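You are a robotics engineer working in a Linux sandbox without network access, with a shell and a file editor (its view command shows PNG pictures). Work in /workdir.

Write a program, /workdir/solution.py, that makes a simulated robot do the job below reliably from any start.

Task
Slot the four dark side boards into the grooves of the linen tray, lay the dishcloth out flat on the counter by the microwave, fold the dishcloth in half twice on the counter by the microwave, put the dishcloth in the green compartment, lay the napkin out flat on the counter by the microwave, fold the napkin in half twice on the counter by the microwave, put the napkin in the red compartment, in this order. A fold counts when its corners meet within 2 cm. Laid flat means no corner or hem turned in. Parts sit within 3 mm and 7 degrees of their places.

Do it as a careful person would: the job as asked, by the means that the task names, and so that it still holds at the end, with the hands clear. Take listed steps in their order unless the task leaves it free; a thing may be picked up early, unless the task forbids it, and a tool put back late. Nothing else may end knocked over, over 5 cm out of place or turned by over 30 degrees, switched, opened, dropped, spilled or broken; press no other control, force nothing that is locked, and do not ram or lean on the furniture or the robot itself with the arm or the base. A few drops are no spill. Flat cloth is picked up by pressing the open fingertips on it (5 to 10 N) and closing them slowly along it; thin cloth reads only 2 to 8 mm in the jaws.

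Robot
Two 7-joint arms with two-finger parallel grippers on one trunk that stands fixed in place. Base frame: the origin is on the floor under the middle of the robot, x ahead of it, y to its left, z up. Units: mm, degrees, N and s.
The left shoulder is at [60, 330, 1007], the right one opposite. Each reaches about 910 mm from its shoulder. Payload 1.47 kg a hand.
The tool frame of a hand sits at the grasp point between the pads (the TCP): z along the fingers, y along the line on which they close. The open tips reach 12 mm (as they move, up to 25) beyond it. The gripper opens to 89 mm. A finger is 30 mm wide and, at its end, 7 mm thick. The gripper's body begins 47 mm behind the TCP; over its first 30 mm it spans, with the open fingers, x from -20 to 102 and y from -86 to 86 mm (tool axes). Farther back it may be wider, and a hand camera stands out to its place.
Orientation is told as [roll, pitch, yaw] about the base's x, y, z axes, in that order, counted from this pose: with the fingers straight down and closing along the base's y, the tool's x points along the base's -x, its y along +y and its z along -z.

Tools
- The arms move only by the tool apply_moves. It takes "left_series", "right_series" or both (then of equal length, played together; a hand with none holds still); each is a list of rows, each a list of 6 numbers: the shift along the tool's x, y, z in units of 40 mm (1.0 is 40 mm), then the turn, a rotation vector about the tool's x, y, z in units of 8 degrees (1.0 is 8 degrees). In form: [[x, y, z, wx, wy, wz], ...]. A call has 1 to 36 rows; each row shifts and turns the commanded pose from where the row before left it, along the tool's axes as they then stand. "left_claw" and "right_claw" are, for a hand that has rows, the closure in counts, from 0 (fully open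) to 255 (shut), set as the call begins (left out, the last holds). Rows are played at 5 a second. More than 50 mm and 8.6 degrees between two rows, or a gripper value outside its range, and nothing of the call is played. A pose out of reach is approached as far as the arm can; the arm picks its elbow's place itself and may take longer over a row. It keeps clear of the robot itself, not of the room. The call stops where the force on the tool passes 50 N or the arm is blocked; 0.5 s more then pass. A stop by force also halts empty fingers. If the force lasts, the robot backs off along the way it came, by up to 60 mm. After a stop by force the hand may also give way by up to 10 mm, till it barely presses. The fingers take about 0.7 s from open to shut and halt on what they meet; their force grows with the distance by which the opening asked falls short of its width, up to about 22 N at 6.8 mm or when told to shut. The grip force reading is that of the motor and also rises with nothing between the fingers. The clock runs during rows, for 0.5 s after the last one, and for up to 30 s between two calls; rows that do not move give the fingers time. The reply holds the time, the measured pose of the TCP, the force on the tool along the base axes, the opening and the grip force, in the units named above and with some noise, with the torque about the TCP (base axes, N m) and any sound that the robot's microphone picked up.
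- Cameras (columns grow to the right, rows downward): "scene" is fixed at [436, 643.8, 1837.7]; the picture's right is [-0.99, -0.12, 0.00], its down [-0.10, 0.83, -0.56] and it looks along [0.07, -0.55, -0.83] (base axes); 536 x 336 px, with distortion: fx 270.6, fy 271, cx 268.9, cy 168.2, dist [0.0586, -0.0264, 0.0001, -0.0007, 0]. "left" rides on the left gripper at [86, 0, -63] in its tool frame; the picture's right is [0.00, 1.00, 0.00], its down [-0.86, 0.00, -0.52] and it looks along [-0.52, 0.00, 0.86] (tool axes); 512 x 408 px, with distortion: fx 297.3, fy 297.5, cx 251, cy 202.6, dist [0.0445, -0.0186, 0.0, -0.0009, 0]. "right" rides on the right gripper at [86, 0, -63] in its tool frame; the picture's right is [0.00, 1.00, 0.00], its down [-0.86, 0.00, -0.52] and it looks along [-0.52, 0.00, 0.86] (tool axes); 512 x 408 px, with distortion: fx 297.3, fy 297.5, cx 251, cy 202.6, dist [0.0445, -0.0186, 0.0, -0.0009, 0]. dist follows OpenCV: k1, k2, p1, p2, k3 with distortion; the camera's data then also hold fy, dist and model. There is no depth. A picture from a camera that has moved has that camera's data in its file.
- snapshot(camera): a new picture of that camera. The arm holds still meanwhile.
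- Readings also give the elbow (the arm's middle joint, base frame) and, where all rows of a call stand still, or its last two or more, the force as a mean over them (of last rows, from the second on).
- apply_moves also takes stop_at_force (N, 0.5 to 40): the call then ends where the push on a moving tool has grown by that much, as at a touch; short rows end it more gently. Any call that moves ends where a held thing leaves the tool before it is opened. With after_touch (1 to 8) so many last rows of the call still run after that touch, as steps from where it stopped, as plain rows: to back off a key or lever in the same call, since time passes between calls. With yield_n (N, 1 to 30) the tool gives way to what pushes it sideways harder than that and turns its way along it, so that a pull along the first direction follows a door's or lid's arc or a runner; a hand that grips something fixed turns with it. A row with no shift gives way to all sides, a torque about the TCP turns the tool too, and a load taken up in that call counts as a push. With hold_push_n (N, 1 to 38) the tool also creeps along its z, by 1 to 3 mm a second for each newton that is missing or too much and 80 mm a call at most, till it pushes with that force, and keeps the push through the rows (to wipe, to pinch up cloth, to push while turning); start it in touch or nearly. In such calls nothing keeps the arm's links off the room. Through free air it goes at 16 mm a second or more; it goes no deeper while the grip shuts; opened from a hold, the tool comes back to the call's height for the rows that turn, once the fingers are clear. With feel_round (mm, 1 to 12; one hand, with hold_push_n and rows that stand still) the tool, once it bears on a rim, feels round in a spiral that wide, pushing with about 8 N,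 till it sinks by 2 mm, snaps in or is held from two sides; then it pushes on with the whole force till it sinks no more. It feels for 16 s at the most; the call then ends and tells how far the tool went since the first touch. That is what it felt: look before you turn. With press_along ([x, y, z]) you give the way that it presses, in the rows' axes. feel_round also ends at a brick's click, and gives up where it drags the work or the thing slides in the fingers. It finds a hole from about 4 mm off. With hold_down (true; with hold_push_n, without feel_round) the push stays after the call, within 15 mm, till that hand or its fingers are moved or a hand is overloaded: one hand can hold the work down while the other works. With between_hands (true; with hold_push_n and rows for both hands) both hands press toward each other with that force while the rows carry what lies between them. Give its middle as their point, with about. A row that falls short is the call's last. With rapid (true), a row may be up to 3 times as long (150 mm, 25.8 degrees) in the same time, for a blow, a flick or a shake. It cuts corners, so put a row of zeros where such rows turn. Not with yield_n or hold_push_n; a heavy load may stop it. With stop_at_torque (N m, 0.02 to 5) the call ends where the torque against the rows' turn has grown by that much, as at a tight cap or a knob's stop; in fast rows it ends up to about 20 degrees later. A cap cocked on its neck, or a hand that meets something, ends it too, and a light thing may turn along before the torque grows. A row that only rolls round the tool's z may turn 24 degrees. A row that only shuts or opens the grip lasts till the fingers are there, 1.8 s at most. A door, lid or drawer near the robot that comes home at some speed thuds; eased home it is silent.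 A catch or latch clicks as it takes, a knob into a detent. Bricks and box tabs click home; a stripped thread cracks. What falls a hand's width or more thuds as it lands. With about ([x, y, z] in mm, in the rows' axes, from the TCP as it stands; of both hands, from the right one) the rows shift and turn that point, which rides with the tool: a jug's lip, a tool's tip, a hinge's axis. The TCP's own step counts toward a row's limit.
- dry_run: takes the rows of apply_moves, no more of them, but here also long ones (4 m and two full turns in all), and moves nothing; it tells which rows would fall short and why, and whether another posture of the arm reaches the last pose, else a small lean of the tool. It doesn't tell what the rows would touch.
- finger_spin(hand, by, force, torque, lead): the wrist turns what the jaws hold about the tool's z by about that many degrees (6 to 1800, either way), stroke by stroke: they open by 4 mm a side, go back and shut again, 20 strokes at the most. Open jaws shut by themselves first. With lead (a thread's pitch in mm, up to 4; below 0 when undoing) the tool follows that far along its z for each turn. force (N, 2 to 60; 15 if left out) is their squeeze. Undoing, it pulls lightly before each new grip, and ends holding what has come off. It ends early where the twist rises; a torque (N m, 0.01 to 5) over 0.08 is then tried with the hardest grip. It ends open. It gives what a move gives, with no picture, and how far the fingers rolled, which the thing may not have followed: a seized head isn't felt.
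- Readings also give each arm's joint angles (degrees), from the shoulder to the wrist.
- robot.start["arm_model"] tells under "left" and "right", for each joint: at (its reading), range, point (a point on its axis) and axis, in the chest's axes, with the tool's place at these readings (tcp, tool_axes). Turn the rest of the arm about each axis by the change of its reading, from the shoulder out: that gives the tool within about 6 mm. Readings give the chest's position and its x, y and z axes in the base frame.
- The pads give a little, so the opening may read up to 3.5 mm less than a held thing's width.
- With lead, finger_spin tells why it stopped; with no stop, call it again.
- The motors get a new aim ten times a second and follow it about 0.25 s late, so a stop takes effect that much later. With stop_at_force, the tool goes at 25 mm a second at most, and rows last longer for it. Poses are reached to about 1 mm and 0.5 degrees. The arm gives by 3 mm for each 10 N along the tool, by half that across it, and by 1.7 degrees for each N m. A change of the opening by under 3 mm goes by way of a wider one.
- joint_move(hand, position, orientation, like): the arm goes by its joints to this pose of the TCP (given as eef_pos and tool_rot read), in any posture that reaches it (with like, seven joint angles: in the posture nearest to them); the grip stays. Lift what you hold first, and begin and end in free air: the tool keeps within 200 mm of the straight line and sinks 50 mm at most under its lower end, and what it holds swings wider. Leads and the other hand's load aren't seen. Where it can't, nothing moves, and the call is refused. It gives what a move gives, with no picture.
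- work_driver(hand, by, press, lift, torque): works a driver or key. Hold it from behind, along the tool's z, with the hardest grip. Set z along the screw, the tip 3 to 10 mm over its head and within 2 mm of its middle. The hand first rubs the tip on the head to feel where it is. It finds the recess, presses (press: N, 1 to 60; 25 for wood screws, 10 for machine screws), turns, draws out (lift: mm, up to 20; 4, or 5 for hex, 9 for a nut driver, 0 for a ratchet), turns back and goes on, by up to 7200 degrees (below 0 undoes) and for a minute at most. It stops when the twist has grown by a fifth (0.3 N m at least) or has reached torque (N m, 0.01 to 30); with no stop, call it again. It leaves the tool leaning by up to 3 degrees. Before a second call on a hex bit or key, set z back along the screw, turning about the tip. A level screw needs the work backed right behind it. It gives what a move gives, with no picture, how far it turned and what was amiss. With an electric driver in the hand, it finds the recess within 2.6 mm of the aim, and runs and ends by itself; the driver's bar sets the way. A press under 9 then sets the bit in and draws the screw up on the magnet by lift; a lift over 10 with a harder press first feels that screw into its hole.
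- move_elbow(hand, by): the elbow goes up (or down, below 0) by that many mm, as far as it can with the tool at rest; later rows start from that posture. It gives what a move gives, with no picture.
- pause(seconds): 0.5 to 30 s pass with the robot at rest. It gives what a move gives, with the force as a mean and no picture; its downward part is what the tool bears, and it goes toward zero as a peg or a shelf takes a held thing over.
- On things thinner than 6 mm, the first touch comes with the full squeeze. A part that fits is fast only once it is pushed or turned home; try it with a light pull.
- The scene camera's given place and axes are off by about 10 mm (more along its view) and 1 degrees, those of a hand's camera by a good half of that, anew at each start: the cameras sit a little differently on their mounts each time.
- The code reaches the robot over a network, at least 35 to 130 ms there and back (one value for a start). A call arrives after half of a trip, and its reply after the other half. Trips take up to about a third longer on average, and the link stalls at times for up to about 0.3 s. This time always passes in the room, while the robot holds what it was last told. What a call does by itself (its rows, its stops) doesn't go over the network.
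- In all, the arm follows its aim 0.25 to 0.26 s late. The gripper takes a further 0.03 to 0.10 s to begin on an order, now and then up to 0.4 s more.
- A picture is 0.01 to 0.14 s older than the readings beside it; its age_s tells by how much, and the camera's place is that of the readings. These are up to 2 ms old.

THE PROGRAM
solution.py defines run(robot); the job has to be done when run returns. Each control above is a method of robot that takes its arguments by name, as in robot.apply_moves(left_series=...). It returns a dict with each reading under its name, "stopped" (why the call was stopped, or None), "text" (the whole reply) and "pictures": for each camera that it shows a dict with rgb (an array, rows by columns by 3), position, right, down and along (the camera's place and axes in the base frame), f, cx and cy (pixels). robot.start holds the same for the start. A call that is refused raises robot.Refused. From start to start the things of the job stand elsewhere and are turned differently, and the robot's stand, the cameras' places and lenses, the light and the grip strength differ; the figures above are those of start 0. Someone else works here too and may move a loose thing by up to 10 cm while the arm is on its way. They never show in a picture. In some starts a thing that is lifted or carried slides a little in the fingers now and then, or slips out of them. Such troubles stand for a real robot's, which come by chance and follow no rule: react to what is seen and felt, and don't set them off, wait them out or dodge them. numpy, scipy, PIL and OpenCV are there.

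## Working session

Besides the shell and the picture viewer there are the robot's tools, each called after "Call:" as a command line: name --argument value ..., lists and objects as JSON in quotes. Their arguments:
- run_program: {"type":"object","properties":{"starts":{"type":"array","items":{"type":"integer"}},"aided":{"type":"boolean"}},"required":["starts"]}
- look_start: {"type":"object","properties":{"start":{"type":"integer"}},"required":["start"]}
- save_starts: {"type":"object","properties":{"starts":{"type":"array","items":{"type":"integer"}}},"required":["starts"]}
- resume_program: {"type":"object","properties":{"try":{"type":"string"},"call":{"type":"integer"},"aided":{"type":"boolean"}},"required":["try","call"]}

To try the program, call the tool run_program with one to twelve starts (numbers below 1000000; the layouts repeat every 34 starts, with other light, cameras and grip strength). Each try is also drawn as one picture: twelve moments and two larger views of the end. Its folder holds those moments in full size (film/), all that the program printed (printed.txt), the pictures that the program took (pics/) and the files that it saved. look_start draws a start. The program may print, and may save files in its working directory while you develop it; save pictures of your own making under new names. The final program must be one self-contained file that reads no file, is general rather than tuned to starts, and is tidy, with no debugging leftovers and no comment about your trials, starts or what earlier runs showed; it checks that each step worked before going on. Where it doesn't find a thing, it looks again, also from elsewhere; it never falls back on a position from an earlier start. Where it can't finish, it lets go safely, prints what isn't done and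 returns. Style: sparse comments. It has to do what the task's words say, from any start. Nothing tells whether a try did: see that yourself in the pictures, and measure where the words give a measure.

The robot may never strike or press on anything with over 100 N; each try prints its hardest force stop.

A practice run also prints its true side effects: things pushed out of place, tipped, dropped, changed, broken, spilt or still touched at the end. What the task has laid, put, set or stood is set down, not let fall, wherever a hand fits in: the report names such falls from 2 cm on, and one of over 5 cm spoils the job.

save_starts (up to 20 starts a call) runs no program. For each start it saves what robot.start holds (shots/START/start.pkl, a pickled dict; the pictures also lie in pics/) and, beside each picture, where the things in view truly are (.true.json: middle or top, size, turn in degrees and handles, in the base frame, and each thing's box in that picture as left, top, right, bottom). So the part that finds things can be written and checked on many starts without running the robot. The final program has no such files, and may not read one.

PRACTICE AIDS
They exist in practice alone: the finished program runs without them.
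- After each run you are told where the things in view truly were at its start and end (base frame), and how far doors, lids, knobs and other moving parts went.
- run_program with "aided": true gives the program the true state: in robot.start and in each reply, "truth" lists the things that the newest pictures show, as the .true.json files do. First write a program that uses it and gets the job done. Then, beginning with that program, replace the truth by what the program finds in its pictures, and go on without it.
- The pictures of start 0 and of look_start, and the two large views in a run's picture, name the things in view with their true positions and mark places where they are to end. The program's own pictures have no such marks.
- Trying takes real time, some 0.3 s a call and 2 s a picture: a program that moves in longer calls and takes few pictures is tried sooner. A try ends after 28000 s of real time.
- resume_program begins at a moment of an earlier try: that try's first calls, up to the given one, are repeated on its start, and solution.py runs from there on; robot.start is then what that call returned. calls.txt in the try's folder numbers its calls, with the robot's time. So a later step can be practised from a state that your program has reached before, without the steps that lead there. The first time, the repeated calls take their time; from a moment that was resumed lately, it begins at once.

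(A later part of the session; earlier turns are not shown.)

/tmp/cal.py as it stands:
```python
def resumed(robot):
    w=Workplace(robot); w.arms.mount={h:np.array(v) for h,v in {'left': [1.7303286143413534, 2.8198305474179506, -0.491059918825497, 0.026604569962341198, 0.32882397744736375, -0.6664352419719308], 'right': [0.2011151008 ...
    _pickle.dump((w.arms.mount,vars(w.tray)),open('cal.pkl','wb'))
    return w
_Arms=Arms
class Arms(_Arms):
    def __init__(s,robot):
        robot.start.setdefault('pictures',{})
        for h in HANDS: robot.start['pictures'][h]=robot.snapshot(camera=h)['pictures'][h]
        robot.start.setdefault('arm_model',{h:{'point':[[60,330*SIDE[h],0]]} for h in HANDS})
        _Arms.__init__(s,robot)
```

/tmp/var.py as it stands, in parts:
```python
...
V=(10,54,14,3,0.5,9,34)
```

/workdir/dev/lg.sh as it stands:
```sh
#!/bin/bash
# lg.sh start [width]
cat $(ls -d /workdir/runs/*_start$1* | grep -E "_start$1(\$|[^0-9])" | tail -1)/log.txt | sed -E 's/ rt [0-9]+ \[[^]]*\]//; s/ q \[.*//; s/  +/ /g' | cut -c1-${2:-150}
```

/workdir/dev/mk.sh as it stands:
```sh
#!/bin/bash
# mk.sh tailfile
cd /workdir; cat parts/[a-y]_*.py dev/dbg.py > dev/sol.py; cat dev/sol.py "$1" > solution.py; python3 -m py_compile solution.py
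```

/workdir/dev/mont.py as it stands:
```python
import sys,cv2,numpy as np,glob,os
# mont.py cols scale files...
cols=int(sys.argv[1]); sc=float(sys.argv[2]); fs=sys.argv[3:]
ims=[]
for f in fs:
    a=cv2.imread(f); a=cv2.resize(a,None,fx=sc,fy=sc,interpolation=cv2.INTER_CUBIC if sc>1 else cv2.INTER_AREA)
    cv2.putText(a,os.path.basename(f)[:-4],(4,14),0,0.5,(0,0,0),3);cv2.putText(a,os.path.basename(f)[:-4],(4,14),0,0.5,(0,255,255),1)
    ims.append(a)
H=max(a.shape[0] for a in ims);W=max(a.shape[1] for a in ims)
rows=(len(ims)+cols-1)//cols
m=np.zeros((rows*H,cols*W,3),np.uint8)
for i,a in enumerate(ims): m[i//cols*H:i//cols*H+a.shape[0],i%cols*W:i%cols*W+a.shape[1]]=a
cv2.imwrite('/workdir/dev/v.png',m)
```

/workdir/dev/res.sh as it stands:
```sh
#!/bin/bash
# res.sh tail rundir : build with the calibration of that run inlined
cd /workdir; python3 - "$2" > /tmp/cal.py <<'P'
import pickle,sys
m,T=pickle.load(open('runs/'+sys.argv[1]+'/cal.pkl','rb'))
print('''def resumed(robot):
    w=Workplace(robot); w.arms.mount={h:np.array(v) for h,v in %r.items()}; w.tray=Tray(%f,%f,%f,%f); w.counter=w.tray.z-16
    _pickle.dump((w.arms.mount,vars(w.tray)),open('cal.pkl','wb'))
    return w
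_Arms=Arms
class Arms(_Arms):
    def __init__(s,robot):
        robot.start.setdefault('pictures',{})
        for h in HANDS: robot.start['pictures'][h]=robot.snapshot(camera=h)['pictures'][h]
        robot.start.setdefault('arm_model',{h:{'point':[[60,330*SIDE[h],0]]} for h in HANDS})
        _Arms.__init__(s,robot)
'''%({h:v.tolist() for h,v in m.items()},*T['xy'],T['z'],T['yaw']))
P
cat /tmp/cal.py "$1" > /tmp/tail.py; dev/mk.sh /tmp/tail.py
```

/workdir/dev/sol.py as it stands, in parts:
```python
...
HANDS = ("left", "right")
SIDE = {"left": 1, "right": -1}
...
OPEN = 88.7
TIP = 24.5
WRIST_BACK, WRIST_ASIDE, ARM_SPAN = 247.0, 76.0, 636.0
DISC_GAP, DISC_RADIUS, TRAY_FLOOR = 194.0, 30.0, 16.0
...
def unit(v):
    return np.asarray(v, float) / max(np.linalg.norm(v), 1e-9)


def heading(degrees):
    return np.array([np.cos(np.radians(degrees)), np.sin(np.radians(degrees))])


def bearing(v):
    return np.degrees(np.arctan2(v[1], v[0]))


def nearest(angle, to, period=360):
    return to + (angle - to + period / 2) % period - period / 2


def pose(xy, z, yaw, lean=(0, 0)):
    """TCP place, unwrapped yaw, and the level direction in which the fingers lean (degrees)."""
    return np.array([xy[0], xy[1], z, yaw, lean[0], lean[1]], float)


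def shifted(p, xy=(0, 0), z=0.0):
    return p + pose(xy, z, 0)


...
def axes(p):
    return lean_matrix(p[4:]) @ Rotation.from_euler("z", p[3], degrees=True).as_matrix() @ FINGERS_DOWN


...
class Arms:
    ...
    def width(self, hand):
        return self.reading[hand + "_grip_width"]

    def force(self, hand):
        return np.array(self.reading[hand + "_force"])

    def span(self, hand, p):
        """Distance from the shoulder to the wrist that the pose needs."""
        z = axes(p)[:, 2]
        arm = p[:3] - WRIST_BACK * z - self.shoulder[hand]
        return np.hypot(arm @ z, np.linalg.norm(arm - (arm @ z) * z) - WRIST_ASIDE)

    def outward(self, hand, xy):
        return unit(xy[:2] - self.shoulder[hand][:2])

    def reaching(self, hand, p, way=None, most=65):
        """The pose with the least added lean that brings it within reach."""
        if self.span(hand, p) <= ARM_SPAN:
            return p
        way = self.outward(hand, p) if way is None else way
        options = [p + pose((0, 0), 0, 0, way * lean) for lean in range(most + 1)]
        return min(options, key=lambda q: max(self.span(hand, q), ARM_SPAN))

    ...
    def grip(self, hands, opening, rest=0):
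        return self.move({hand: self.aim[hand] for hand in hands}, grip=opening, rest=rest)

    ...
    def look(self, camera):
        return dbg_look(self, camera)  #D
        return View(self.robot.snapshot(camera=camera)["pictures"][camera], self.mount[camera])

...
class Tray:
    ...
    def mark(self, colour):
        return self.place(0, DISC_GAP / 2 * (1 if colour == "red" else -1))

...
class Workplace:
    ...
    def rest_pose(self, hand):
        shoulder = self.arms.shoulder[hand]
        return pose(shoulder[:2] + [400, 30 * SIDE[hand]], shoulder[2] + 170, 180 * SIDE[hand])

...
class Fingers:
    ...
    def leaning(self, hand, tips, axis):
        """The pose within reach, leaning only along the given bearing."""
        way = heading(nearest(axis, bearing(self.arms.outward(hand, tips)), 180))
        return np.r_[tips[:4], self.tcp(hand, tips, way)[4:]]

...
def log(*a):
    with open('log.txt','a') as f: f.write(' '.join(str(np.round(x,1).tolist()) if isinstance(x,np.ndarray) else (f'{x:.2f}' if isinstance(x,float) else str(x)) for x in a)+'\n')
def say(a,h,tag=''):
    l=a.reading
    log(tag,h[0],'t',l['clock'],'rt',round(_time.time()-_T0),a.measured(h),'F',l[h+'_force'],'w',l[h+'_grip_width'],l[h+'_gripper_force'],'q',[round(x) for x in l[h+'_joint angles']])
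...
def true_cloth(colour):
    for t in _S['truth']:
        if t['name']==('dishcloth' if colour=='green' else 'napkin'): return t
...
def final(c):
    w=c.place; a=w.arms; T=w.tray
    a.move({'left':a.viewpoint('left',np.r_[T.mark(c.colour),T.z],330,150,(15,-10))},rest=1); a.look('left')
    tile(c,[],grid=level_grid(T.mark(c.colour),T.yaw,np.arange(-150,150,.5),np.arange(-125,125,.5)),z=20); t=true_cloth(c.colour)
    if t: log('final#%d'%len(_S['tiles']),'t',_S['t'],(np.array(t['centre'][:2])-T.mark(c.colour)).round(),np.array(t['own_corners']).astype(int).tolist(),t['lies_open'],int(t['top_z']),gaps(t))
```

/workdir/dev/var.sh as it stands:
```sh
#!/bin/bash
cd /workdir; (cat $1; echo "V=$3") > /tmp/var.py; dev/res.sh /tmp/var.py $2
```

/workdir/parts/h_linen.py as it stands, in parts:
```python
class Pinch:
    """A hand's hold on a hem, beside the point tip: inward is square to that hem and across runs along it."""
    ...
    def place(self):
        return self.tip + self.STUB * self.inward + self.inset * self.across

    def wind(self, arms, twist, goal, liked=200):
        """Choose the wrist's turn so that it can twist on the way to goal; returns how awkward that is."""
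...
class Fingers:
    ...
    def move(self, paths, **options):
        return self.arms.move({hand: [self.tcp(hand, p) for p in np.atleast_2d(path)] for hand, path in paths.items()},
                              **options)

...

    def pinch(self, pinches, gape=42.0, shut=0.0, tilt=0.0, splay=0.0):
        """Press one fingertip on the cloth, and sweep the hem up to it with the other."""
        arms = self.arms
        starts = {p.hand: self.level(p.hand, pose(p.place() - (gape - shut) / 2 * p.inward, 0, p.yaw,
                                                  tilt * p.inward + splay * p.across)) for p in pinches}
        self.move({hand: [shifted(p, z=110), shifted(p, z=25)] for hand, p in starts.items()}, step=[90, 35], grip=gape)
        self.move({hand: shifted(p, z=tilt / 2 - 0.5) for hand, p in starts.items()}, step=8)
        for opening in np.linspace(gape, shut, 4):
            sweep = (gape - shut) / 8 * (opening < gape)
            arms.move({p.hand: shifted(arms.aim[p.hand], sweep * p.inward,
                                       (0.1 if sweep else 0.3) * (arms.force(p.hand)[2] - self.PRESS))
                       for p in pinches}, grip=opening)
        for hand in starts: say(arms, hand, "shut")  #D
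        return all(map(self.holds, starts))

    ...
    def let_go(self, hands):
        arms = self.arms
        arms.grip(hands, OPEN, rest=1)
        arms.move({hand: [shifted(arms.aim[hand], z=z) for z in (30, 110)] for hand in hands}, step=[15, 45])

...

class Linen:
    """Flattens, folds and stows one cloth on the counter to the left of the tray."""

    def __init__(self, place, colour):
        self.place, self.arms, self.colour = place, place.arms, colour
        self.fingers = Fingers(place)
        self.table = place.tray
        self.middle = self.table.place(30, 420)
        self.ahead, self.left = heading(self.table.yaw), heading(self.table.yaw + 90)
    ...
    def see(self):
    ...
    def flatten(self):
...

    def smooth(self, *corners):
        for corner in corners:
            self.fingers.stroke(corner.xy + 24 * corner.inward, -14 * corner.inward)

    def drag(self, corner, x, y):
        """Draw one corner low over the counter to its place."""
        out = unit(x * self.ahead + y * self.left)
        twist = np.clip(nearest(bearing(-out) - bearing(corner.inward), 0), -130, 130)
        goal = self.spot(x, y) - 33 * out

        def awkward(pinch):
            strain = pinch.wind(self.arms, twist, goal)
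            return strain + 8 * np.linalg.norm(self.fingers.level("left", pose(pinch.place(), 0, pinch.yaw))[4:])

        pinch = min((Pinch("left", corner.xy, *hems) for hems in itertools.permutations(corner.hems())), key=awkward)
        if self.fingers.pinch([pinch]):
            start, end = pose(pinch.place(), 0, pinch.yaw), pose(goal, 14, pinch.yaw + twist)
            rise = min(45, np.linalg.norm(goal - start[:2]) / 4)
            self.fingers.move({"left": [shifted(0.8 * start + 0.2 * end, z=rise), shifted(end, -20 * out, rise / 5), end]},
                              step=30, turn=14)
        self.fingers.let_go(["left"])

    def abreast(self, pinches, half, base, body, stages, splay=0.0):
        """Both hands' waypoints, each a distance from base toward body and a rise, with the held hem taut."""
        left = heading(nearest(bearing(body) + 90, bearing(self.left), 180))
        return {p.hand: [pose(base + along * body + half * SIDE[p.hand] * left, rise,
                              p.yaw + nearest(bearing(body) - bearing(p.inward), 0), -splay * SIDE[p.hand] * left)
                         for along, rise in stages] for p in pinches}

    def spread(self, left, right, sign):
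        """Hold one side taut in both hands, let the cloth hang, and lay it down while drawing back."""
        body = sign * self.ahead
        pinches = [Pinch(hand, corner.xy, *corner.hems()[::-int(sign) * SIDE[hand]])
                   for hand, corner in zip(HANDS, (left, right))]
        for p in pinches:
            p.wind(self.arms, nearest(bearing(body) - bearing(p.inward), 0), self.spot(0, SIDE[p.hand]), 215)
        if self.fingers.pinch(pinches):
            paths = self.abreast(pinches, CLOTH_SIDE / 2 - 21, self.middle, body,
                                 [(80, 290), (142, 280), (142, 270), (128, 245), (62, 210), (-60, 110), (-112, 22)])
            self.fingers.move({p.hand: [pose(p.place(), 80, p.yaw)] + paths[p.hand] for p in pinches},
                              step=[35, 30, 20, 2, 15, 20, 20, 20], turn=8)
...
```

View /workdir/dev/v.png

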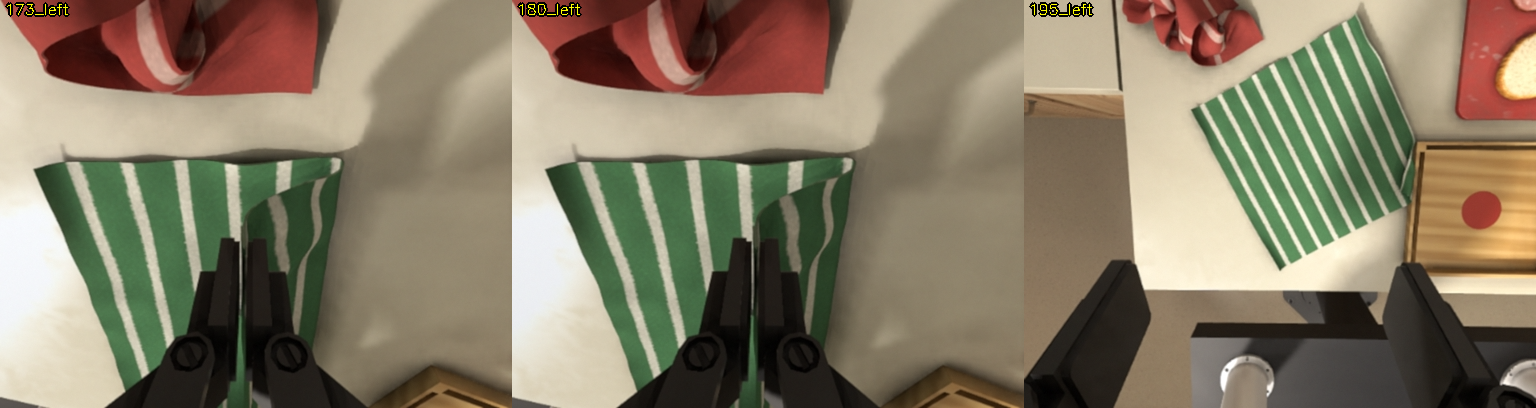

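```bash
cd /workdir && grep -n " 8[12]\.. s" runs/024_start3/calls.txt | tr '\n' ';'; python3 - <<'E'
p='/workdir/parts/h_linen.py'; s=open(p).read()
s=s.replace("def pinch(self, pinches, gape=42.0, shut=0.0, tilt=0.0, splay=0.0):","def pinch(self, pinches, gape=42.0, shut=0.0, tilt=0.0, splay=0.0, creep=0.5):")
s=s.replace("p.place() - (gape - shut) / 2 * p.inward","p.place() - creep * (gape - shut) * p.inward")
s=s.replace("sweep = (gape - shut) / 8 * (opening < gape)","sweep = creep * (gape - shut) / 4 * (opening < gape)")
s=s.replace("(0.1 if sweep else 0.3)","(0.1 if opening < gape else 0.3)")
open(p,'w').write(s)
E
cat > dev/t_e10.py <<'E'
def T(c,tag):
    c.arms.look('left'); t=true_cloth(c.colour); log(tag,t and np.array(t['own_corners']).astype(int).tolist())
def trial(robot):
    w=resumed(robot); a=w.arms; c=Linen(w,'green'); f=c.fingers; o=c.see()
    tips=o.tips(c.ahead); mids=[(tips[0]+tips[3])/2,(tips[1]+tips[2])/2]; hem=mids[0]-mids[1]; body=heading(bearing(hem)-90)
    way=heading(-62); base=c.middle-5*c.ahead+60*c.left
    P=[Pinch(h,m-28*body,body,-SIDE[h]*unit(hem)) for h,m in zip(HANDS,mids)]; half=np.linalg.norm(hem)/2-18
    for p in P: p.wind(a,-62,base+half*SIDE[p.hand]*heading(28),215)
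    f.pinch(P,gape=V[0],creep=0)
    f.move({p.hand:[pose(p.place(),60,p.yaw),pose(p.place()+10*body,175,p.yaw)] for p in P},step=25,rest=3); T(c,'hang')
    f.move(c.abreast(P,half,base,way,[(-25,165),(-25,155),(-15,130),(45,105),(105,50),(130,15)]),step=[25,2,15,20,20,15],turn=8); T(c,'laid')
    f.let_go(HANDS); o=c.see()
    tips=o.tips(heading(28)); mids=[(tips[0]+tips[3])/2,(tips[1]+tips[2])/2]; hem=mids[0]-mids[1]; body=heading(bearing(hem)-90)
    p=Pinch('left',mids[1]-30*body,body,unit(hem),V[1]); p.wind(a,0,c.middle); f.PRESS=V[2]
    f.pinch([p],gape=V[3],creep=0)
    f.move({'left':[pose(p.place(),60,p.yaw),pose(p.place(),175,p.yaw)]},step=25,rest=3); T(c,'hang')
    f.move({'left':[pose(p.place()+(s-80)*body,r,p.yaw) for s,r in [(-25,165),(-25,155),(-15,130),(45,105),(105,50),(130,15)]]},step=[25,2,15,20,20,15]); T(c,'laid')
    f.let_go(['left']); o=c.see()
E
dev/var.sh dev/t_e10.py 024_start3 "(30,55,14,50)"
```

```text
61:61 82.7 s apply_moves;62:62 82.8 s snapshot;
```

Call:
resume_program --try "024_start3" --call 62 --aided true

```text
start 3: the program ran to its end; ended at 148 s after 32 calls; force stops 0; side effects: none; picture: runs/026_start3/film.png
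truly, at the start (base frame, mm): side board middle [530.0, -336.0, 942.0], turned 5.0 degrees; side board middle [533.0, -370.0, 942.0], turned 5.0 degrees; side board middle [536.0, -404.0, 942.0], turned 5.0 degrees; side board middle [539.0, -438.0, 942.0], turned 5.0 degrees; dishcloth middle [681.0, 200.0, 929.0], its own corners [[641.0, 293.0, 929.0], [749.0, 229.0, 911.0], [743.0, 196.0, 920.0], [566.0, 221.0, 911.0]], 26% lying open; counter by the microwave top [680.0, 300.0, 910.0], turned -90.0 degrees; green compartment top [552.0, -192.0, 926.0], turned -90.0 degrees; napkin middle [825.0, 443.0, 933.0], its own corners [[836.0, 419.0, 911.0], [801.0, 338.0, 913.0], [846.0, 374.0, 911.0], [826.0, 527.0, 911.0]], 20% lying open; red compartment top [552.0, 2.0, 926.0], turned -90.0 degrees; linen tray middle [555.0, -95.0, 933.0], turned -90.0 degrees; slotted rack middle [535.0, -387.0, 918.0], turned -85.0 degrees
truly, at the end (base frame, mm): side board middle [530.0, -336.0, 942.0], turned 5.0 degrees; side board middle [533.0, -370.0, 942.0], turned 5.0 degrees; side board middle [536.0, -404.0, 942.0], turned 5.0 degrees; side board middle [539.0, -438.0, 942.0], turned 5.0 degrees; dishcloth middle [618.0, 312.0, 916.0], its own corners [[526.0, 321.0, 911.0], [521.0, 318.0, 920.0], [524.0, 345.0, 911.0], [537.0, 332.0, 911.0]], 28% lying open; counter by the microwave top [680.0, 300.0, 910.0], turned -90.0 degrees; green compartment top [552.0, -192.0, 926.0], turned -90.0 degrees; napkin middle [825.0, 443.0, 933.0], its own corners [[836.0, 419.0, 911.0], [801.0, 338.0, 913.0], [846.0, 374.0, 911.0], [826.0, 527.0, 911.0]], 20% lying open; red compartment top [552.0, 2.0, 926.0], turned -90.0 degrees; slotted rack middle [535.0, -387.0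, 918.0], turned -85.0 degrees; cheddar strip middle [507.0, -522.0, 920.0], turned -2.0 degrees; cheddar strip middle [603.0, -522.0, 920.0], turned 2.0 degrees; ham strip middle [507.0, -594.0, 921.0], turned -2.0 degrees; ham strip middle [603.0, -594.0, 921.0], turned 2.0 degrees; linen tray middle [555.0, -95.0, 933.0], turned -90.0 degrees; filling tray middle [555.0, -630.0, 914.0], turned -90.0 degrees
truly, parts that move: microwave power dial turns from 0 (shut) to 180 (open) degrees: 180 at the start, 180 to 180 on the way, 180 at the end; middle cabinet drawer slides from 0 (shut) to 475 (open) mm: 0 at the start, 0 to 0 on the way, 0 at the end; left cabinet drawer slides from 0 (shut) to 475 (open) mm: 0 at the start, 0 to 0 on the way, 0 at the end; microwave timer dial turns from 0 (shut) to 300 (open) degrees: 0 at the start, 0 to 0 on the way, 0 at the end; microwave door turns from 0 (shut) to 100 (open) degrees: 0 at the start, 0 to 0 on the way, 0 at the end
```

```bash
cd /workdir; dev/lg.sh 3 170; P=runs/026_start3/pics; F=($(ls $P/*left.png)); python3 dev/mont.py 3 0.9 ${F[@]:2:6}
```

```text
see#1 t 84.00 77108 [[721, 463, 911], [732, 178, 914], [457, 158, 911], [444, 438, 913]] 0.98 925 
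shut l t 106.00 F [-0.2, -0.1, 4.3] w 2.80 6.60
shut r t 106.00 F [-0.7, 0.1, 6.8] w 3.00 6.70
hang [[595, 454, 958], [619, 169, 961], [604, 165, 951], [590, 443, 957]]
laid [[720, 441, 911], [461, 315, 914], [457, 318, 916], [709, 445, 915]]
see#2 t 122.40 38849 [[719, 440, 912], [461, 316, 913], [457, 318, 915], [708, 444, 915]] 0.51 925 GAP2 4 12
shut l t 135.20 F [-0.5, -0.3, 11.5] w 6.20 2.40
hang [[611, 363, 947], [599, 353, 948], [591, 360, 968], [610, 369, 953]]
laid [[526, 321, 911], [521, 319, 921], [525, 346, 911], [537, 332, 911]]
see#3 t 148.10 20022 [[526, 321, 911], [521, 318, 920], [524, 345, 911], [537, 332, 911]] 0.28 948 GAP4 28
```

View /workdir/dev/v.png

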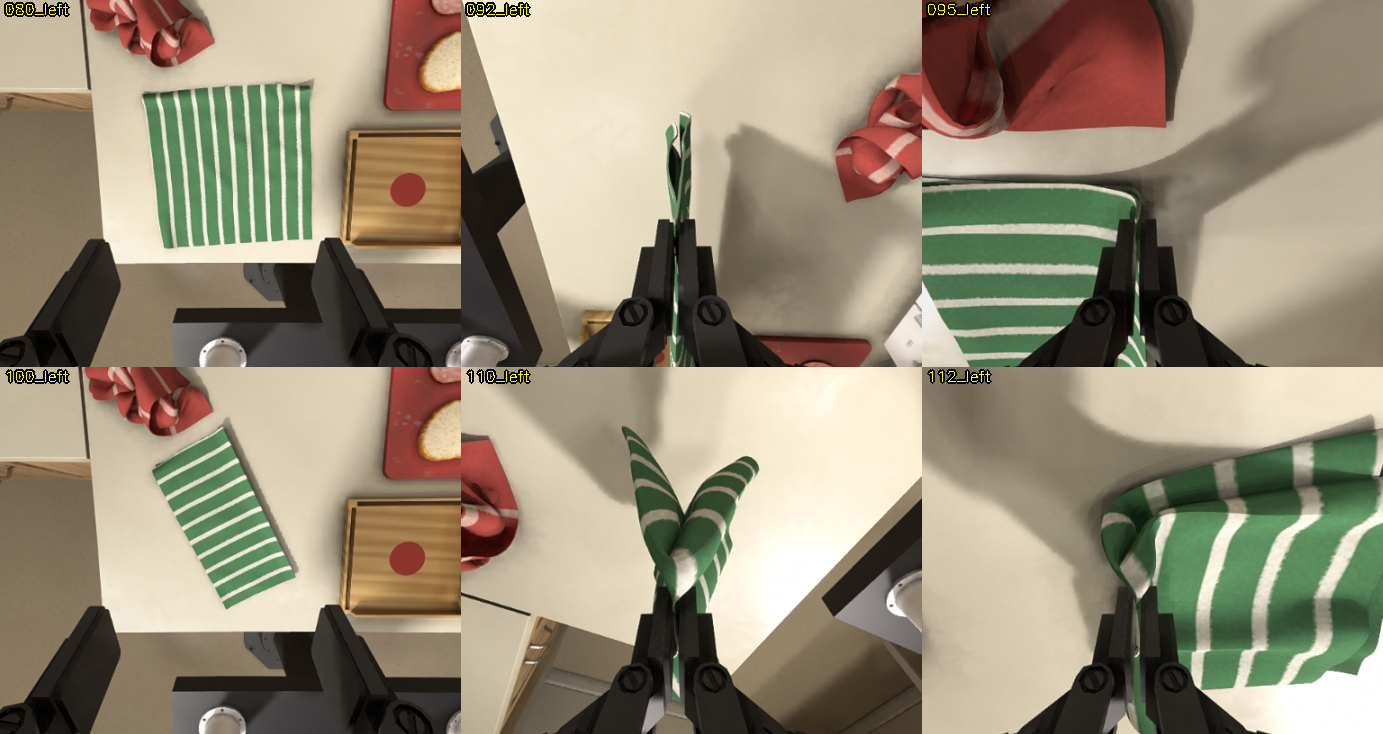

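```bash
cd /workdir && grep -n " 122\.. s" runs/026_start3/calls.txt | tr '\n' ';'; cat > dev/t_e10.py <<'E'
def T(c,tag):
    c.arms.look('left'); t=true_cloth(c.colour); log(tag,t and np.array(t['own_corners']).astype(int).tolist())
LAY=[(-25,165),(-25,155),(-15,130),(45,105),(105,50),(125,15)]
def midfold(c,o,body,way,base,gape,press,splay,bias):
    a=c.arms; f=c.fingers
    tips=o.tips(body); mids=[(tips[0]+tips[3])/2,(tips[1]+tips[2])/2]; hem=mids[0]-mids[1]; body=heading(bearing(hem)-90)
    P=[Pinch(h,m-(30-bias)*body,body,-SIDE[h]*unit(hem),18+.3*splay) for h,m in zip(HANDS,mids)]; half=np.linalg.norm(hem)/2-P[0].inset
    for p in P: p.wind(a,nearest(bearing(way)-bearing(body),0),base+half*SIDE[p.hand]*heading(bearing(way)+90),280 if splay else 215)
    f.PRESS=press; f.pinch(P,gape=gape,creep=0,splay=splay)
    f.move({p.hand:[pose(p.place(),60,p.yaw,splay*p.across),pose(p.place(),175,p.yaw,splay*p.across)] for p in P},step=25,rest=3); T(c,'hang')
    f.move(c.abreast(P,half,base,way,LAY,splay),step=[25,2,15,20,20,15],turn=8); T(c,'laid')
    f.let_go(HANDS)
def stow(c,o,body,gape,press,tilt,stub,shut):
    a=c.arms; f=c.fingers; tray=c.place.tray
    tips=o.tips(body); across=unit(tips[1]-tips[0]); inward=heading(bearing(across)+90)
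    p=Pinch('left',tips[0]+(stub-30)*inward,inward,across,np.linalg.norm(tips[1]-tips[0])/2)
    middle=tray.mark(c.colour)-3*heading(tray.yaw); way=unit(tray.mark(c.colour)-tray.xy); twist=nearest(bearing(way)-bearing(inward),0)
    p.wind(a,twist,middle); f.PRESS=press; f.pinch([p],gape=gape,shut=shut,tilt=tilt)
    f.move({'left':[pose(p.place()+s*inward,r,p.yaw) for s,r in ((5,70),(50,200))]},step=20); T(c,'hang'); say(a,'left')
    lay=[f.leaning('left',pose(middle+s*way,TRAY_FLOOR+r,p.yaw+twist),bearing(way)) for s,r in ((0,190),(68,180),(68,170),(68,116),(50,100),(0,65),(-30,35),(-42,15))]
    f.move({'left':lay},step=[35,20,2,15,15,15,15,15],turn=8); T(c,'laid'); say(a,'left')
    a.grip(['left'],45,rest=1); a.move({'left':shifted(a.aim['left'],z=90)},step=20); final(c)
def trial(robot):
    w=resumed(robot); c=Linen(w,'green'); o=c.see()
    midfold(c,o,heading(28),heading(15),c.middle-85*c.ahead-35*c.left,50,14,12,3); o=c.see()
    stow(c,o,-heading(15),*V)
E
dev/var.sh dev/t_e10.py 024_start3 "(50,12,0,33,0)"
```

```text
79:79 122.4 s apply_moves;80:80 122.5 s snapshot;
```

```bash
cd /workdir; ls runs | tail -2; tail -6 solution.py
```

```text
025_start0
026_start3
    a.grip(['left'],45,rest=1); a.move({'left':shifted(a.aim['left'],z=90)},step=20); final(c)
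def trial(robot):
    w=resumed(robot); c=Linen(w,'green'); o=c.see()
    midfold(c,o,heading(28),heading(15),c.middle-85*c.ahead-35*c.left,50,14,12,3); o=c.see()
    stow(c,o,-heading(15),*V)
V=(50,12,0,33,0)
```

Call:
resume_program --try "026_start3" --call 80 --aided true

```text
start 3: the program ran to its end; ended at 174 s after 33 calls; force stops 1, the hardest at 58 N; side effects: none; picture: runs/027_start3/film.png
truly, at the start (base frame, mm): side board middle [530.0, -336.0, 942.0], turned 5.0 degrees; side board middle [533.0, -370.0, 942.0], turned 5.0 degrees; side board middle [536.0, -404.0, 942.0], turned 5.0 degrees; side board middle [539.0, -438.0, 942.0], turned 5.0 degrees; dishcloth middle [681.0, 200.0, 929.0], its own corners [[641.0, 293.0, 929.0], [749.0, 229.0, 911.0], [743.0, 196.0, 920.0], [566.0, 221.0, 911.0]], 26% lying open; counter by the microwave top [680.0, 300.0, 910.0], turned -90.0 degrees; green compartment top [552.0, -192.0, 926.0], turned -90.0 degrees; napkin middle [825.0, 443.0, 933.0], its own corners [[836.0, 419.0, 911.0], [801.0, 338.0, 913.0], [846.0, 374.0, 911.0], [826.0, 527.0, 911.0]], 20% lying open; red compartment top [552.0, 2.0, 926.0], turned -90.0 degrees; linen tray middle [555.0, -95.0, 933.0], turned -90.0 degrees; slotted rack middle [535.0, -387.0, 918.0], turned -85.0 degrees
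truly, at the end (base frame, mm): side board middle [530.0, -336.0, 942.0], turned 5.0 degrees; side board middle [533.0, -370.0, 942.0], turned 5.0 degrees; side board middle [536.0, -404.0, 942.0], turned 5.0 degrees; side board middle [539.0, -438.0, 942.0], turned 5.0 degrees; dishcloth middle [552.0, -196.0, 937.0], its own corners [[498.0, -256.0, 927.0], [497.0, -279.0, 933.0], [477.0, -268.0, 927.0], [517.0, -255.0, 927.0]], 26% lying open; counter by the microwave top [680.0, 300.0, 910.0], turned -90.0 degrees; green compartment top [552.0, -192.0, 926.0], turned -90.0 degrees; napkin middle [825.0, 443.0, 933.0], its own corners [[836.0, 419.0, 911.0], [801.0, 338.0, 913.0], [846.0, 374.0, 911.0], [826.0, 527.0, 911.0]], 20% lying open; red compartment top [552.0, 2.0, 926.0], turned -90.0 degrees; slotted rack middle [535.0, -387.0, 918.0], turned -85.0 degrees; linen tray middle [555.0, -95.0, 933.0], turned -90.0 degrees; cheddar strip middle [507.0, -522.0, 920.0], turned -2.0 degrees; cheddar strip middle [603.0, -522.0, 920.0], turned 2.0 degrees; ham strip middle [507.0, -594.0, 921.0], turned -2.0 degrees; ham strip middle [603.0, -594.0, 921.0], turned 2.0 degrees; bread slice middle [762.0, -219.0, 928.0]
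truly, parts that move: microwave timer dial turns from 0 (shut) to 300 (open) degrees: 0 at the start, 0 to 0 on the way, 0 at the end; microwave power dial turns from 0 (shut) to 180 (open) degrees: 180 at the start, 180 to 180 on the way, 180 at the end; microwave door turns from 0 (shut) to 100 (open) degrees: 0 at the start, 0 to 0 on the way, 0 at the end
```

```bash
cd /workdir && dev/lg.sh 3 170; P=$(ls -d runs/*_start3 | tail -1)/pics; echo $P; F=($(ls $P/*left.png)); python3 dev/mont.py 3 0.9 ${F[@]:3:6}
```

```text
see#1 t 123.70 38957 [[719, 440, 912], [461, 316, 913], [457, 318, 915], [708, 444, 915]] 0.51 925 GAP2 4 12
STOP 127.60 stopped in row 11 (right hand): the arm was blocked (hand on something outside); the commanded pose is now the measured one
STOP 129.80 stopped in row 9 (right hand): the force on the tool passed its limit at 58 N (the readings are from after the stop); the commanded pose is now the measured o
shut l t 134.00 F [1.1, -0.3, 3.4] w 3.60 9.20
shut r t 134.00 F [0.1, -0.3, 7.2] w 0.00 22.60
hang [[600, 427, 965], [583, 410, 962], [581, 406, 965], [629, 422, 984]]
laid [[488, 399, 911], [486, 397, 912], [494, 429, 911], [517, 407, 911]]
SHORT [460.0, -360.0, 1177.0, -180.0, 0.0, 0.0] r t 148.40 F [-0.3, 0.2, -0.2] w 88.60 0.10
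see#2 t 148.40 20828 [[490, 404, 911], [488, 402, 912], [497, 433, 911], [519, 407, 912]] 0.27 937 GAP4 34
shut l t 156.70 F [3.1, -0.6, 9.5] w 6.40 5.50
hang [[547, 382, 994], [537, 397, 985], [543, 414, 999], [552, 375, 997]]
 l t 159.40 F [-0.4, 0.4, -0.1] w 2.80 27.60
laid [[498, -254, 927], [497, -277, 933], [478, -266, 927], [518, -254, 927]]
 l t 169.30 F [0.1, 0.4, -0.2] w 2.80 28.20
final#3 t 173.90 [-2.0, -3.0] [[498, -256, 927], [497, -279, 933], [477, -268, 927], [517, -255, 927]] 0.26 962 GAP4 42
runs/027_start3/pics
```

View /workdir/dev/v.png

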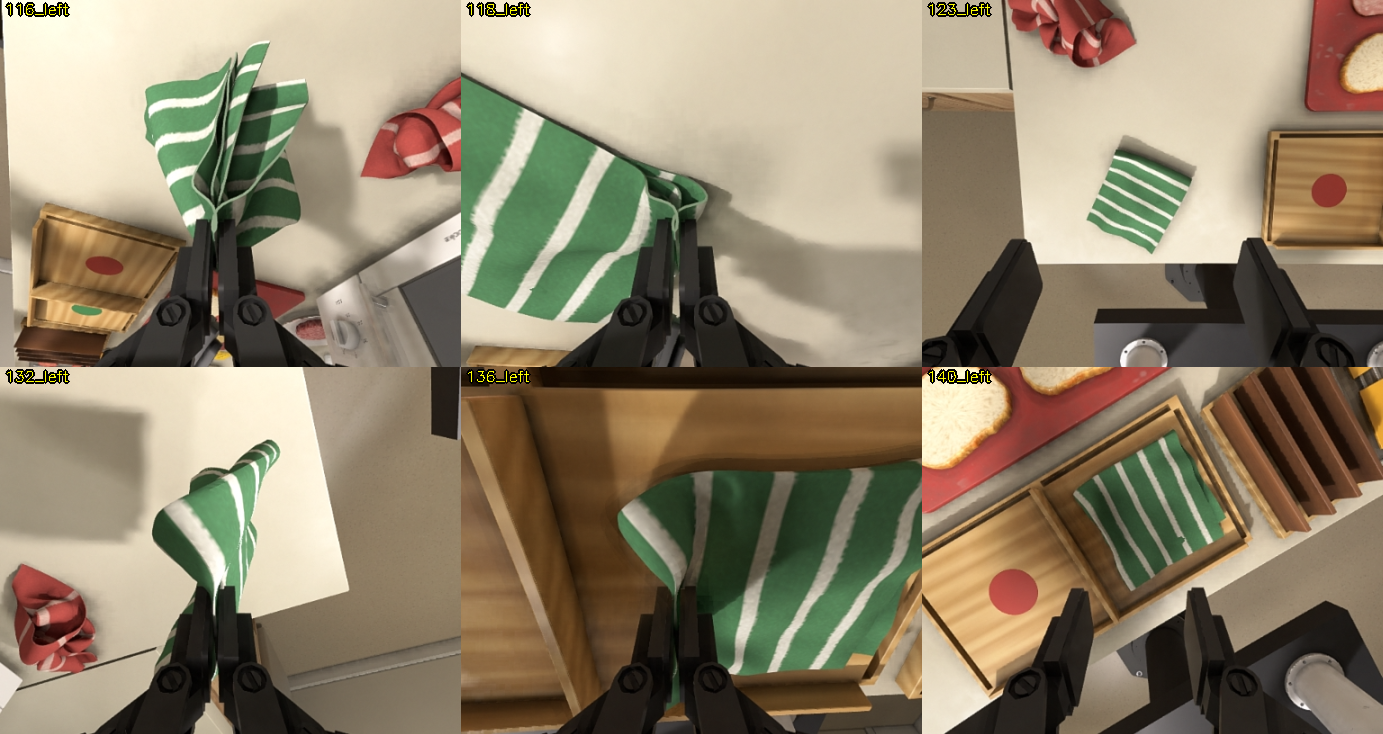

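```bash
cd /workdir && grep "^shut" runs/027_start3/log.txt | cut -c1-200; ls runs/027_start3/film; python3 dev/mont.py 2 0.9 runs/027_start3/film/0[12]_*.png
```

```text
shut l t 134.00 rt 146 [592.1, 365.8, 939.6, 297.1, 5.6, -10.7] F [1.1, -0.3, 3.4] w 3.60 9.20 q [27, 13, -37, 110, 23, 58, 95]
shut r t 134.00 rt 146 [638.6, 262.3, 999.7, -239.3, -8.7, 81.1] F [0.1, -0.3, 7.2] w 0.00 22.60 q [44, 66, -30, 46, 114, 72, 51]
shut l t 156.70 rt 254 [575.3, 316.0, 938.1, 68.1, 0.9, -0.0] F [3.1, -0.6, 9.5] w 6.40 5.50 q [26, 10, -26, 110, 5, 59, -114]
00_83s.png
01_89s.png
02_95s.png
03_100s.png
04_106s.png
05_116s.png
06_130s.png
07_137s.png
08_145s.png
09_153s.png
10_167s.png
11_174s.png
```

View /workdir/dev/v.png

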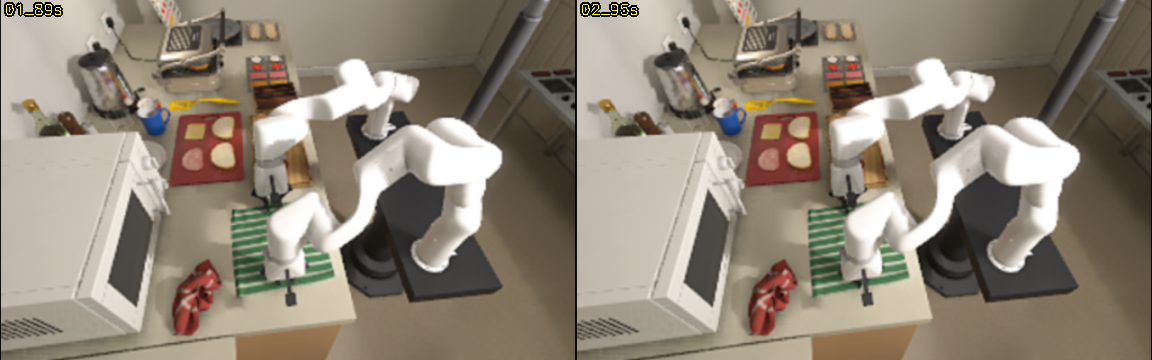

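```bash
cd /workdir && python3 - <<'E'
p='parts/h_linen.py'; s=open(p).read()
lin=s[s.index('class Linen:'):]
head=lin[:lin.index('    def smooth(')]
open('parts/h_fingers.py','w').write('''

class Mishap(Exception):
    """A move with cloth that went wrong and can be tried again."""


class Pinch:
    """A hand's hold on cloth: where the pads meet, the way they close, and how the fingers lean."""

    def __init__(self, hand, xy, way, lean=(0, 0)):
        self.hand, self.xy, self.way, self.lean = hand, xy, way, np.array(lean, float)
        self.yaw = None

    @classmethod
    def of_corner(cls, hand, corner, way, across):
        return cls(hand, corner.xy + 30 * way + 18 * across, way)

    def twist(self, way):
        return nearest(bearing(way) - bearing(self.way), 0)

    def wind(self, arms, goal, way, liked=200):
        """Choose the wrist's turn so that it can twist to way at goal; returns how awkward that is."""
        def awkward(yaw):
            ends = SIDE[self.hand] * np.array([yaw - bearing(arms.outward(self.hand, self.xy)),
                                               yaw + self.twist(way) - bearing(arms.outward(self.hand, goal))])
            return abs(ends.mean() - liked) + 20 * max(np.abs(ends - 180).max() - 160, 0)

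        self.yaw = min(bearing(self.way) + np.arange(-630, 631, 180), key=awkward)
        return awkward(self.yaw)

    def raised(self, rise):
        return pose(self.xy, rise, self.yaw, self.lean)

    def moved(self, xy, rise, way):
        twist = self.twist(way)
        return pose(xy, rise, self.yaw + twist, np.linalg.norm(self.lean) * heading(bearing(self.lean) + twist))


class Fingers:
    """Works on cloth with poses that give the fingertips' place and their rise over the counter."""

    def __init__(self, place):
        self.arms, self.counter = place.arms, place.counter

    def tcp(self, hand, tips, way=None, most=62):
        p = upright = shifted(tips, z=self.counter + TIP)
        spare = max(0, int(most - np.linalg.norm(tips[4:])))
        for _ in range(3):
            p = np.r_[upright[:4], self.arms.reaching(hand, np.r_[p[:4], tips[4:]], way, spare)[4:]]
            frame = axes(p)
            p = shifted(p, -TIP * frame[:2, 2], 15 * abs(frame[2, 0]) - TIP * (1 + frame[2, 2]))
        return p

    def level(self, hand, tips):
        """The pose leaned into reach with both fingertips at one height and the camera clear; else None."""
        way = heading(nearest(tips[3], bearing(self.arms.outward(hand, tips)), 180))
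        p = self.tcp(hand, tips, way, 20 if way @ heading(tips[3]) > 0 else 48)
        return np.r_[tips[:4], p[4:]] if self.arms.span(hand, p) < ARM_SPAN + 4 else None

    def move(self, paths, **options):
        paths = {hand: [self.tcp(hand, p) for p in np.atleast_2d(path)] for hand, path in paths.items()}
        stopped = self.arms.move(paths, **options)
        if stopped:
            raise Mishap(stopped)

    def pinch(self, pinches, gape, press, at_edge):
        """Press the open fingertips on the cloth and close them; at an edge the inner one stays put."""
        arms, lead = self.arms, gape / 2 * at_edge
        starts = {p.hand: self.level(p.hand, shifted(p.raised(0), -lead * p.way)) for p in pinches}
        if any(p is None for p in starts.values()):
            raise Mishap("out of reach")
        self.move({hand: [shifted(p, z=110), shifted(p, z=25)] for hand, p in starts.items()}, step=[90, 35], grip=gape)
        self.move({hand: shifted(p, z=-0.5) for hand, p in starts.items()}, step=8)
        arms.move({hand: shifted(arms.aim[hand], z=0.3 * (arms.force(hand)[2] - press)) for hand in starts})
        for opening in (2 * gape / 3, gape / 3, 0):
            arms.move({p.hand: shifted(arms.aim[p.hand], lead / 4 * p.way, 0.1 * (arms.force(p.hand)[2] - press))
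                       for p in pinches}, grip=opening)
        for hand in starts: say(arms, hand, "shut")  #D
        if not all(map(self.holds, starts)):
            raise Mishap("the pinch came up empty")

    def holds(self, hand):
        return 1 < self.arms.width(hand) < 20

    def let_go(self, hands, opening=OPEN):
        arms = self.arms
        arms.grip(hands, opening, rest=1)
        arms.move({hand: [shifted(arms.aim[hand], z=z) for z in (30, 110)] for hand in hands}, step=[15, 45])

    def stroke(self, xy, shift):
        """Slide the cloth under the shut fingertips of the left hand."""
        arms = self.arms
        start = pose(xy, 0, nearest(bearing(shift) - 90, 180, 180))
        self.move({"left": [shifted(start, z=60), shifted(start, z=15), start]}, step=[90, 25, 6], grip=0)
        pressed = shifted(arms.aim["left"], z=0.3 * (arms.force("left")[2] - 4))
        arms.move({"left": [pressed, shifted(pressed, shift), shifted(pressed, shift), shifted(pressed, shift, 50)]},
                  step=[5, 8, 8, 25])
''')
import os; os.remove(p)
open('parts/i_linen.py','w').write('\n\n'+head+'''    def smooth(self, *corners):
        for corner in corners:
            self.fingers.stroke(corner.xy + 24 * corner.inward, -14 * corner.inward)

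    def pair(self, left, right, way, leans):
        """Pinches at both ends of a line, with both cameras toward its left end."""
        across = unit(left - right)
        closing = heading(nearest(bearing(across) + 90, bearing(way), 180))
        pinches = [Pinch(hand, end - (18 + lean / 4) * SIDE[hand] * across, closing, -lean * SIDE[hand] * across)
                   for hand, end, lean in zip(HANDS, (left, right), leans)]
        for p in pinches:
            p.yaw = bearing(across) + 180 * SIDE[p.hand]
        apart = {p.hand: shifted(p.raised(170), 50 * SIDE[p.hand] * across) for p in pinches}
        self.fingers.move({"left": apart["left"]})
        self.fingers.move({"right": apart["right"]})
        return pinches

    def trail(self, pinches, base, way, stages):
        """Lift the held crease, and draw it through stages: each a distance from base toward way, and a rise."""
        half = np.linalg.norm(pinches[0].xy - pinches[1].xy) / 2
        left = heading(bearing(pinches[0].xy - pinches[1].xy) + pinches[0].twist(way))
        self.fingers.move({p.hand: [p.raised(60), p.raised(stages[0][1])] for p in pinches}, step=25)
        peek(self, "hang")  #D
        paths = {p.hand: [p.moved(base + along * way + half * SIDE[p.hand] * left, rise, way) for along, rise in stages]
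                 for p in pinches}
        self.fingers.move({hand: path[0] for hand, path in paths.items()}, step=25, turn=8, rest=3)
        self.fingers.move({hand: path[1:] for hand, path in paths.items()}, step=18, turn=8)
        peek(self, "laid")  #D

    def fold(self, outline, lead, centre, way, layers):
        """Pinch up the middle line, let both halves hang, and trail them down with the half toward lead underneath."""
        tips = outline.tips(lead) + 2 * layers * lead
        pinches = self.pair(*sorted(((tips[0] + tips[3]) / 2, (tips[1] + tips[2]) / 2), key=lambda end: -end @ (self.ahead + self.left)),
                            lead, (0, 0) if layers == 1 else (8, 32))
        self.fingers.pinch(pinches, 10 + 20 * layers, 7 * layers, False)
        self.trail(pinches, centre, way, [(-95, 165), (-87, 130), (-30, 105), (30, 50), (53, 15)])
        self.fingers.let_go(HANDS, 60)
        self.part()

    def part(self):
        arms = self.arms
        across = unit((arms.aim["left"] - arms.aim["right"])[:2])
        arms.move({hand: shifted(arms.aim[hand], 50 * SIDE[hand] * across, 40) for hand in HANDS})
        arms.move({"right": self.place.rest_pose("right")})

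    def stow(self, outline, lead):
        """Carry the folded cloth by its last crease, and trail it in over the tray's front wall."""
        tray = self.place.tray
        tips = outline.tips(lead) - 30 * lead
        pinches = self.pair(tips[3], tips[2], -lead, (8, 32))
        self.fingers.pinch(pinches, 48, 12, True)
        self.trail(pinches, tray.mark(self.colour), -heading(tray.yaw),
                   [(along, TRAY_FLOOR + rise) for along, rise in ((130, 190), (110, 150), (33, 110), (-27, 55), (-47, 17))])
        self.fingers.let_go(HANDS, 44)
        self.part()

    def put_away(self):
        outline = self.flatten()
        self.folds(outline)

    def folds(self, outline):
        yaw = self.table.yaw
        self.fold(outline, -self.ahead, self.table.place(5, 390), heading(yaw + 208), 1)
        self.fold(self.see(), heading(yaw - 62), self.table.place(15, 415), heading(yaw - 30), 2)
        self.stow(self.see(), heading(yaw - 30))
''')
E
cat >> dev/dbg.py <<'E'
def peek(c,tag):
    if not _S.get('peek'): return
    c.arms.look('left'); t=true_cloth(c.colour); log(' ',tag,t and np.array(t['own_corners']).astype(int).tolist(),[(c.arms.width(h),c.arms.force(h).round().tolist()) for h in HANDS])
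E
cat > dev/t_e10.py <<'E'
def trial(robot):
    _S['peek']=1; w=resumed(robot); c=Linen(w,'green'); c.folds(c.see()); final(c)
E
dev/res.sh dev/t_e10.py 024_start3
```

```text
(no output)
```

Call:
resume_program --try "024_start3" --call 62 --aided true

```text
start 3: the program ran to its end; ended at 178 s after 61 calls; force stops 0; side effects: none; picture: runs/028_start3/film.png
truly, at the start (base frame, mm): side board middle [530.0, -336.0, 942.0], turned 5.0 degrees; side board middle [533.0, -370.0, 942.0], turned 5.0 degrees; side board middle [536.0, -404.0, 942.0], turned 5.0 degrees; side board middle [539.0, -438.0, 942.0], turned 5.0 degrees; dishcloth middle [681.0, 200.0, 929.0], its own corners [[641.0, 293.0, 929.0], [749.0, 229.0, 911.0], [743.0, 196.0, 920.0], [566.0, 221.0, 911.0]], 26% lying open; counter by the microwave top [680.0, 300.0, 910.0], turned -90.0 degrees; green compartment top [552.0, -192.0, 926.0], turned -90.0 degrees; napkin middle [825.0, 443.0, 933.0], its own corners [[836.0, 419.0, 911.0], [801.0, 338.0, 913.0], [846.0, 374.0, 911.0], [826.0, 527.0, 911.0]], 20% lying open; red compartment top [552.0, 2.0, 926.0], turned -90.0 degrees; linen tray middle [555.0, -95.0, 933.0], turned -90.0 degrees; slotted rack middle [535.0, -387.0, 918.0], turned -85.0 degrees
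truly, at the end (base frame, mm): side board middle [530.0, -336.0, 942.0], turned 5.0 degrees; side board middle [533.0, -370.0, 942.0], turned 5.0 degrees; side board middle [536.0, -404.0, 942.0], turned 5.0 degrees; side board middle [539.0, -438.0, 942.0], turned 5.0 degrees; dishcloth middle [560.0, -216.0, 932.0], its own corners [[478.0, -132.0, 930.0], [538.0, -122.0, 939.0], [462.0, -227.0, 927.0], [465.0, -218.0, 939.0]], 33% lying open; counter by the microwave top [680.0, 300.0, 910.0], turned -90.0 degrees; green compartment top [552.0, -192.0, 926.0], turned -90.0 degrees; napkin middle [825.0, 443.0, 933.0], its own corners [[836.0, 419.0, 911.0], [801.0, 338.0, 913.0], [846.0, 374.0, 911.0], [826.0, 527.0, 911.0]], 20% lying open; red compartment top [552.0, 2.0, 926.0], turned -90.0 degrees; linen tray middle [555.0, -95.0, 933.0], turned -90.0 degrees; slotted rack middle [535.0, -387.0, 918.0], turned -85.0 degrees; cheddar strip middle [507.0, -522.0, 920.0], turned -2.0 degrees; cheddar strip middle [603.0, -522.0, 920.0], turned 2.0 degrees; bread slice middle [762.0, -219.0, 928.0]; ham strip middle [507.0, -594.0, 921.0], turned -2.0 degrees; bread slice middle [760.0, -63.0, 928.0]
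truly, parts that move: microwave power dial turns from 0 (shut) to 180 (open) degrees: 180 at the start, 180 to 180 on the way, 180 at the end; microwave timer dial turns from 0 (shut) to 300 (open) degrees: 0 at the start, 0 to 0 on the way, 0 at the end; microwave door turns from 0 (shut) to 100 (open) degrees: 0 at the start, 0 to 0 on the way, 0 at the end; left cabinet drawer slides from 0 (shut) to 475 (open) mm: 0 at the start, 0 to 0 on the way, 0 at the end
```

```bash
cd /workdir; dev/lg.sh 3 190; P=$(ls -d runs/*_start3 | tail -1)/pics; echo $P; F=($(ls $P/*left.png)); python3 dev/mont.py 4 0.8 ${F[@]:4:8}
```

```text
see#1 t 84.00 77151 [[721, 463, 911], [732, 178, 914], [457, 158, 911], [444, 438, 913]] 0.98 925 
shut l t 95.30 F [-0.3, 0.1, 5.4] w 1.70 28.40
shut r t 95.30 F [-0.9, 0.5, 5.2] w 2.00 24.20
 hang [[583, 463, 950], [621, 179, 946], [605, 156, 967], [583, 434, 948]] [(1.7, [0.0, 0.0, -0.0]), (2.0, [1.0, -0.0, -2.0])]
 laid [[553, 464, 911], [697, 214, 911], [652, 158, 911], [558, 429, 914]] [(1.7, [-1.0, -0.0, 1.0]), (2.0, [-0.0, -0.0, -1.0])]
see#2 t 113.70 44333 [[555, 461, 911], [695, 210, 911], [646, 153, 911], [561, 426, 914]] 0.58 927 
SHORT [464.0, 232.0, 1109.0, -149.0, 27.0, 16.0] r t 118.40 F [0.0, 0.4, -0.6] w 88.80 0.10
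shut l t 127.60 F [-2.7, 0.7, 11.3] w 10.90 27.80
shut r t 127.60 F [-0.2, -0.1, 8.5] w 3.00 27.60
 hang [[617, 324, 944], [620, 324, 961], [552, 276, 924], [575, 311, 941]] [(10.9, [-1.0, -2.0, -1.0]), (3.0, [2.0, 1.0, 0.0])]
 laid [[539, 420, 913], [584, 388, 916], [521, 332, 911], [504, 375, 920]] [(10.9, [-0.0, 0.0, -1.0]), (3.0, [0.0, -1.0, -0.0])]
SHORT [460.0, -360.0, 1177.0, -180.0, 0.0, 0.0] r t 142.10 F [0.0, 0.5, -0.4] w 59.70 0.10
see#3 t 143.80 24448 [[541, 424, 913], [583, 389, 917], [523, 332, 911], [504, 381, 920]] 0.33 946 
shut l t 156.30 F [-0.1, -2.2, 11.0] w 2.40 27.30
shut r t 156.30 F [2.0, -0.5, 8.6] w 5.90 5.10
 hang [[628, 360, 992], [632, 354, 1024], [588, 277, 961], [583, 294, 968]] [(2.4, [1.0, 0.0, 0.0]), (2.9, [0.0, 0.0, 0.0])]
 laid [[477, -135, 930], [539, -122, 939], [465, -231, 927], [468, -222, 939]] [(2.4, [-1.0, -0.0, 1.0]), (2.9, [0.0, 1.0, -1.0])]
final#4 t 177.40 [6.0, -23.0] [[478, -132, 930], [538, -122, 939], [462, -227, 927], [465, -218, 939]] 0.33 958 
runs/028_start3/pics
```

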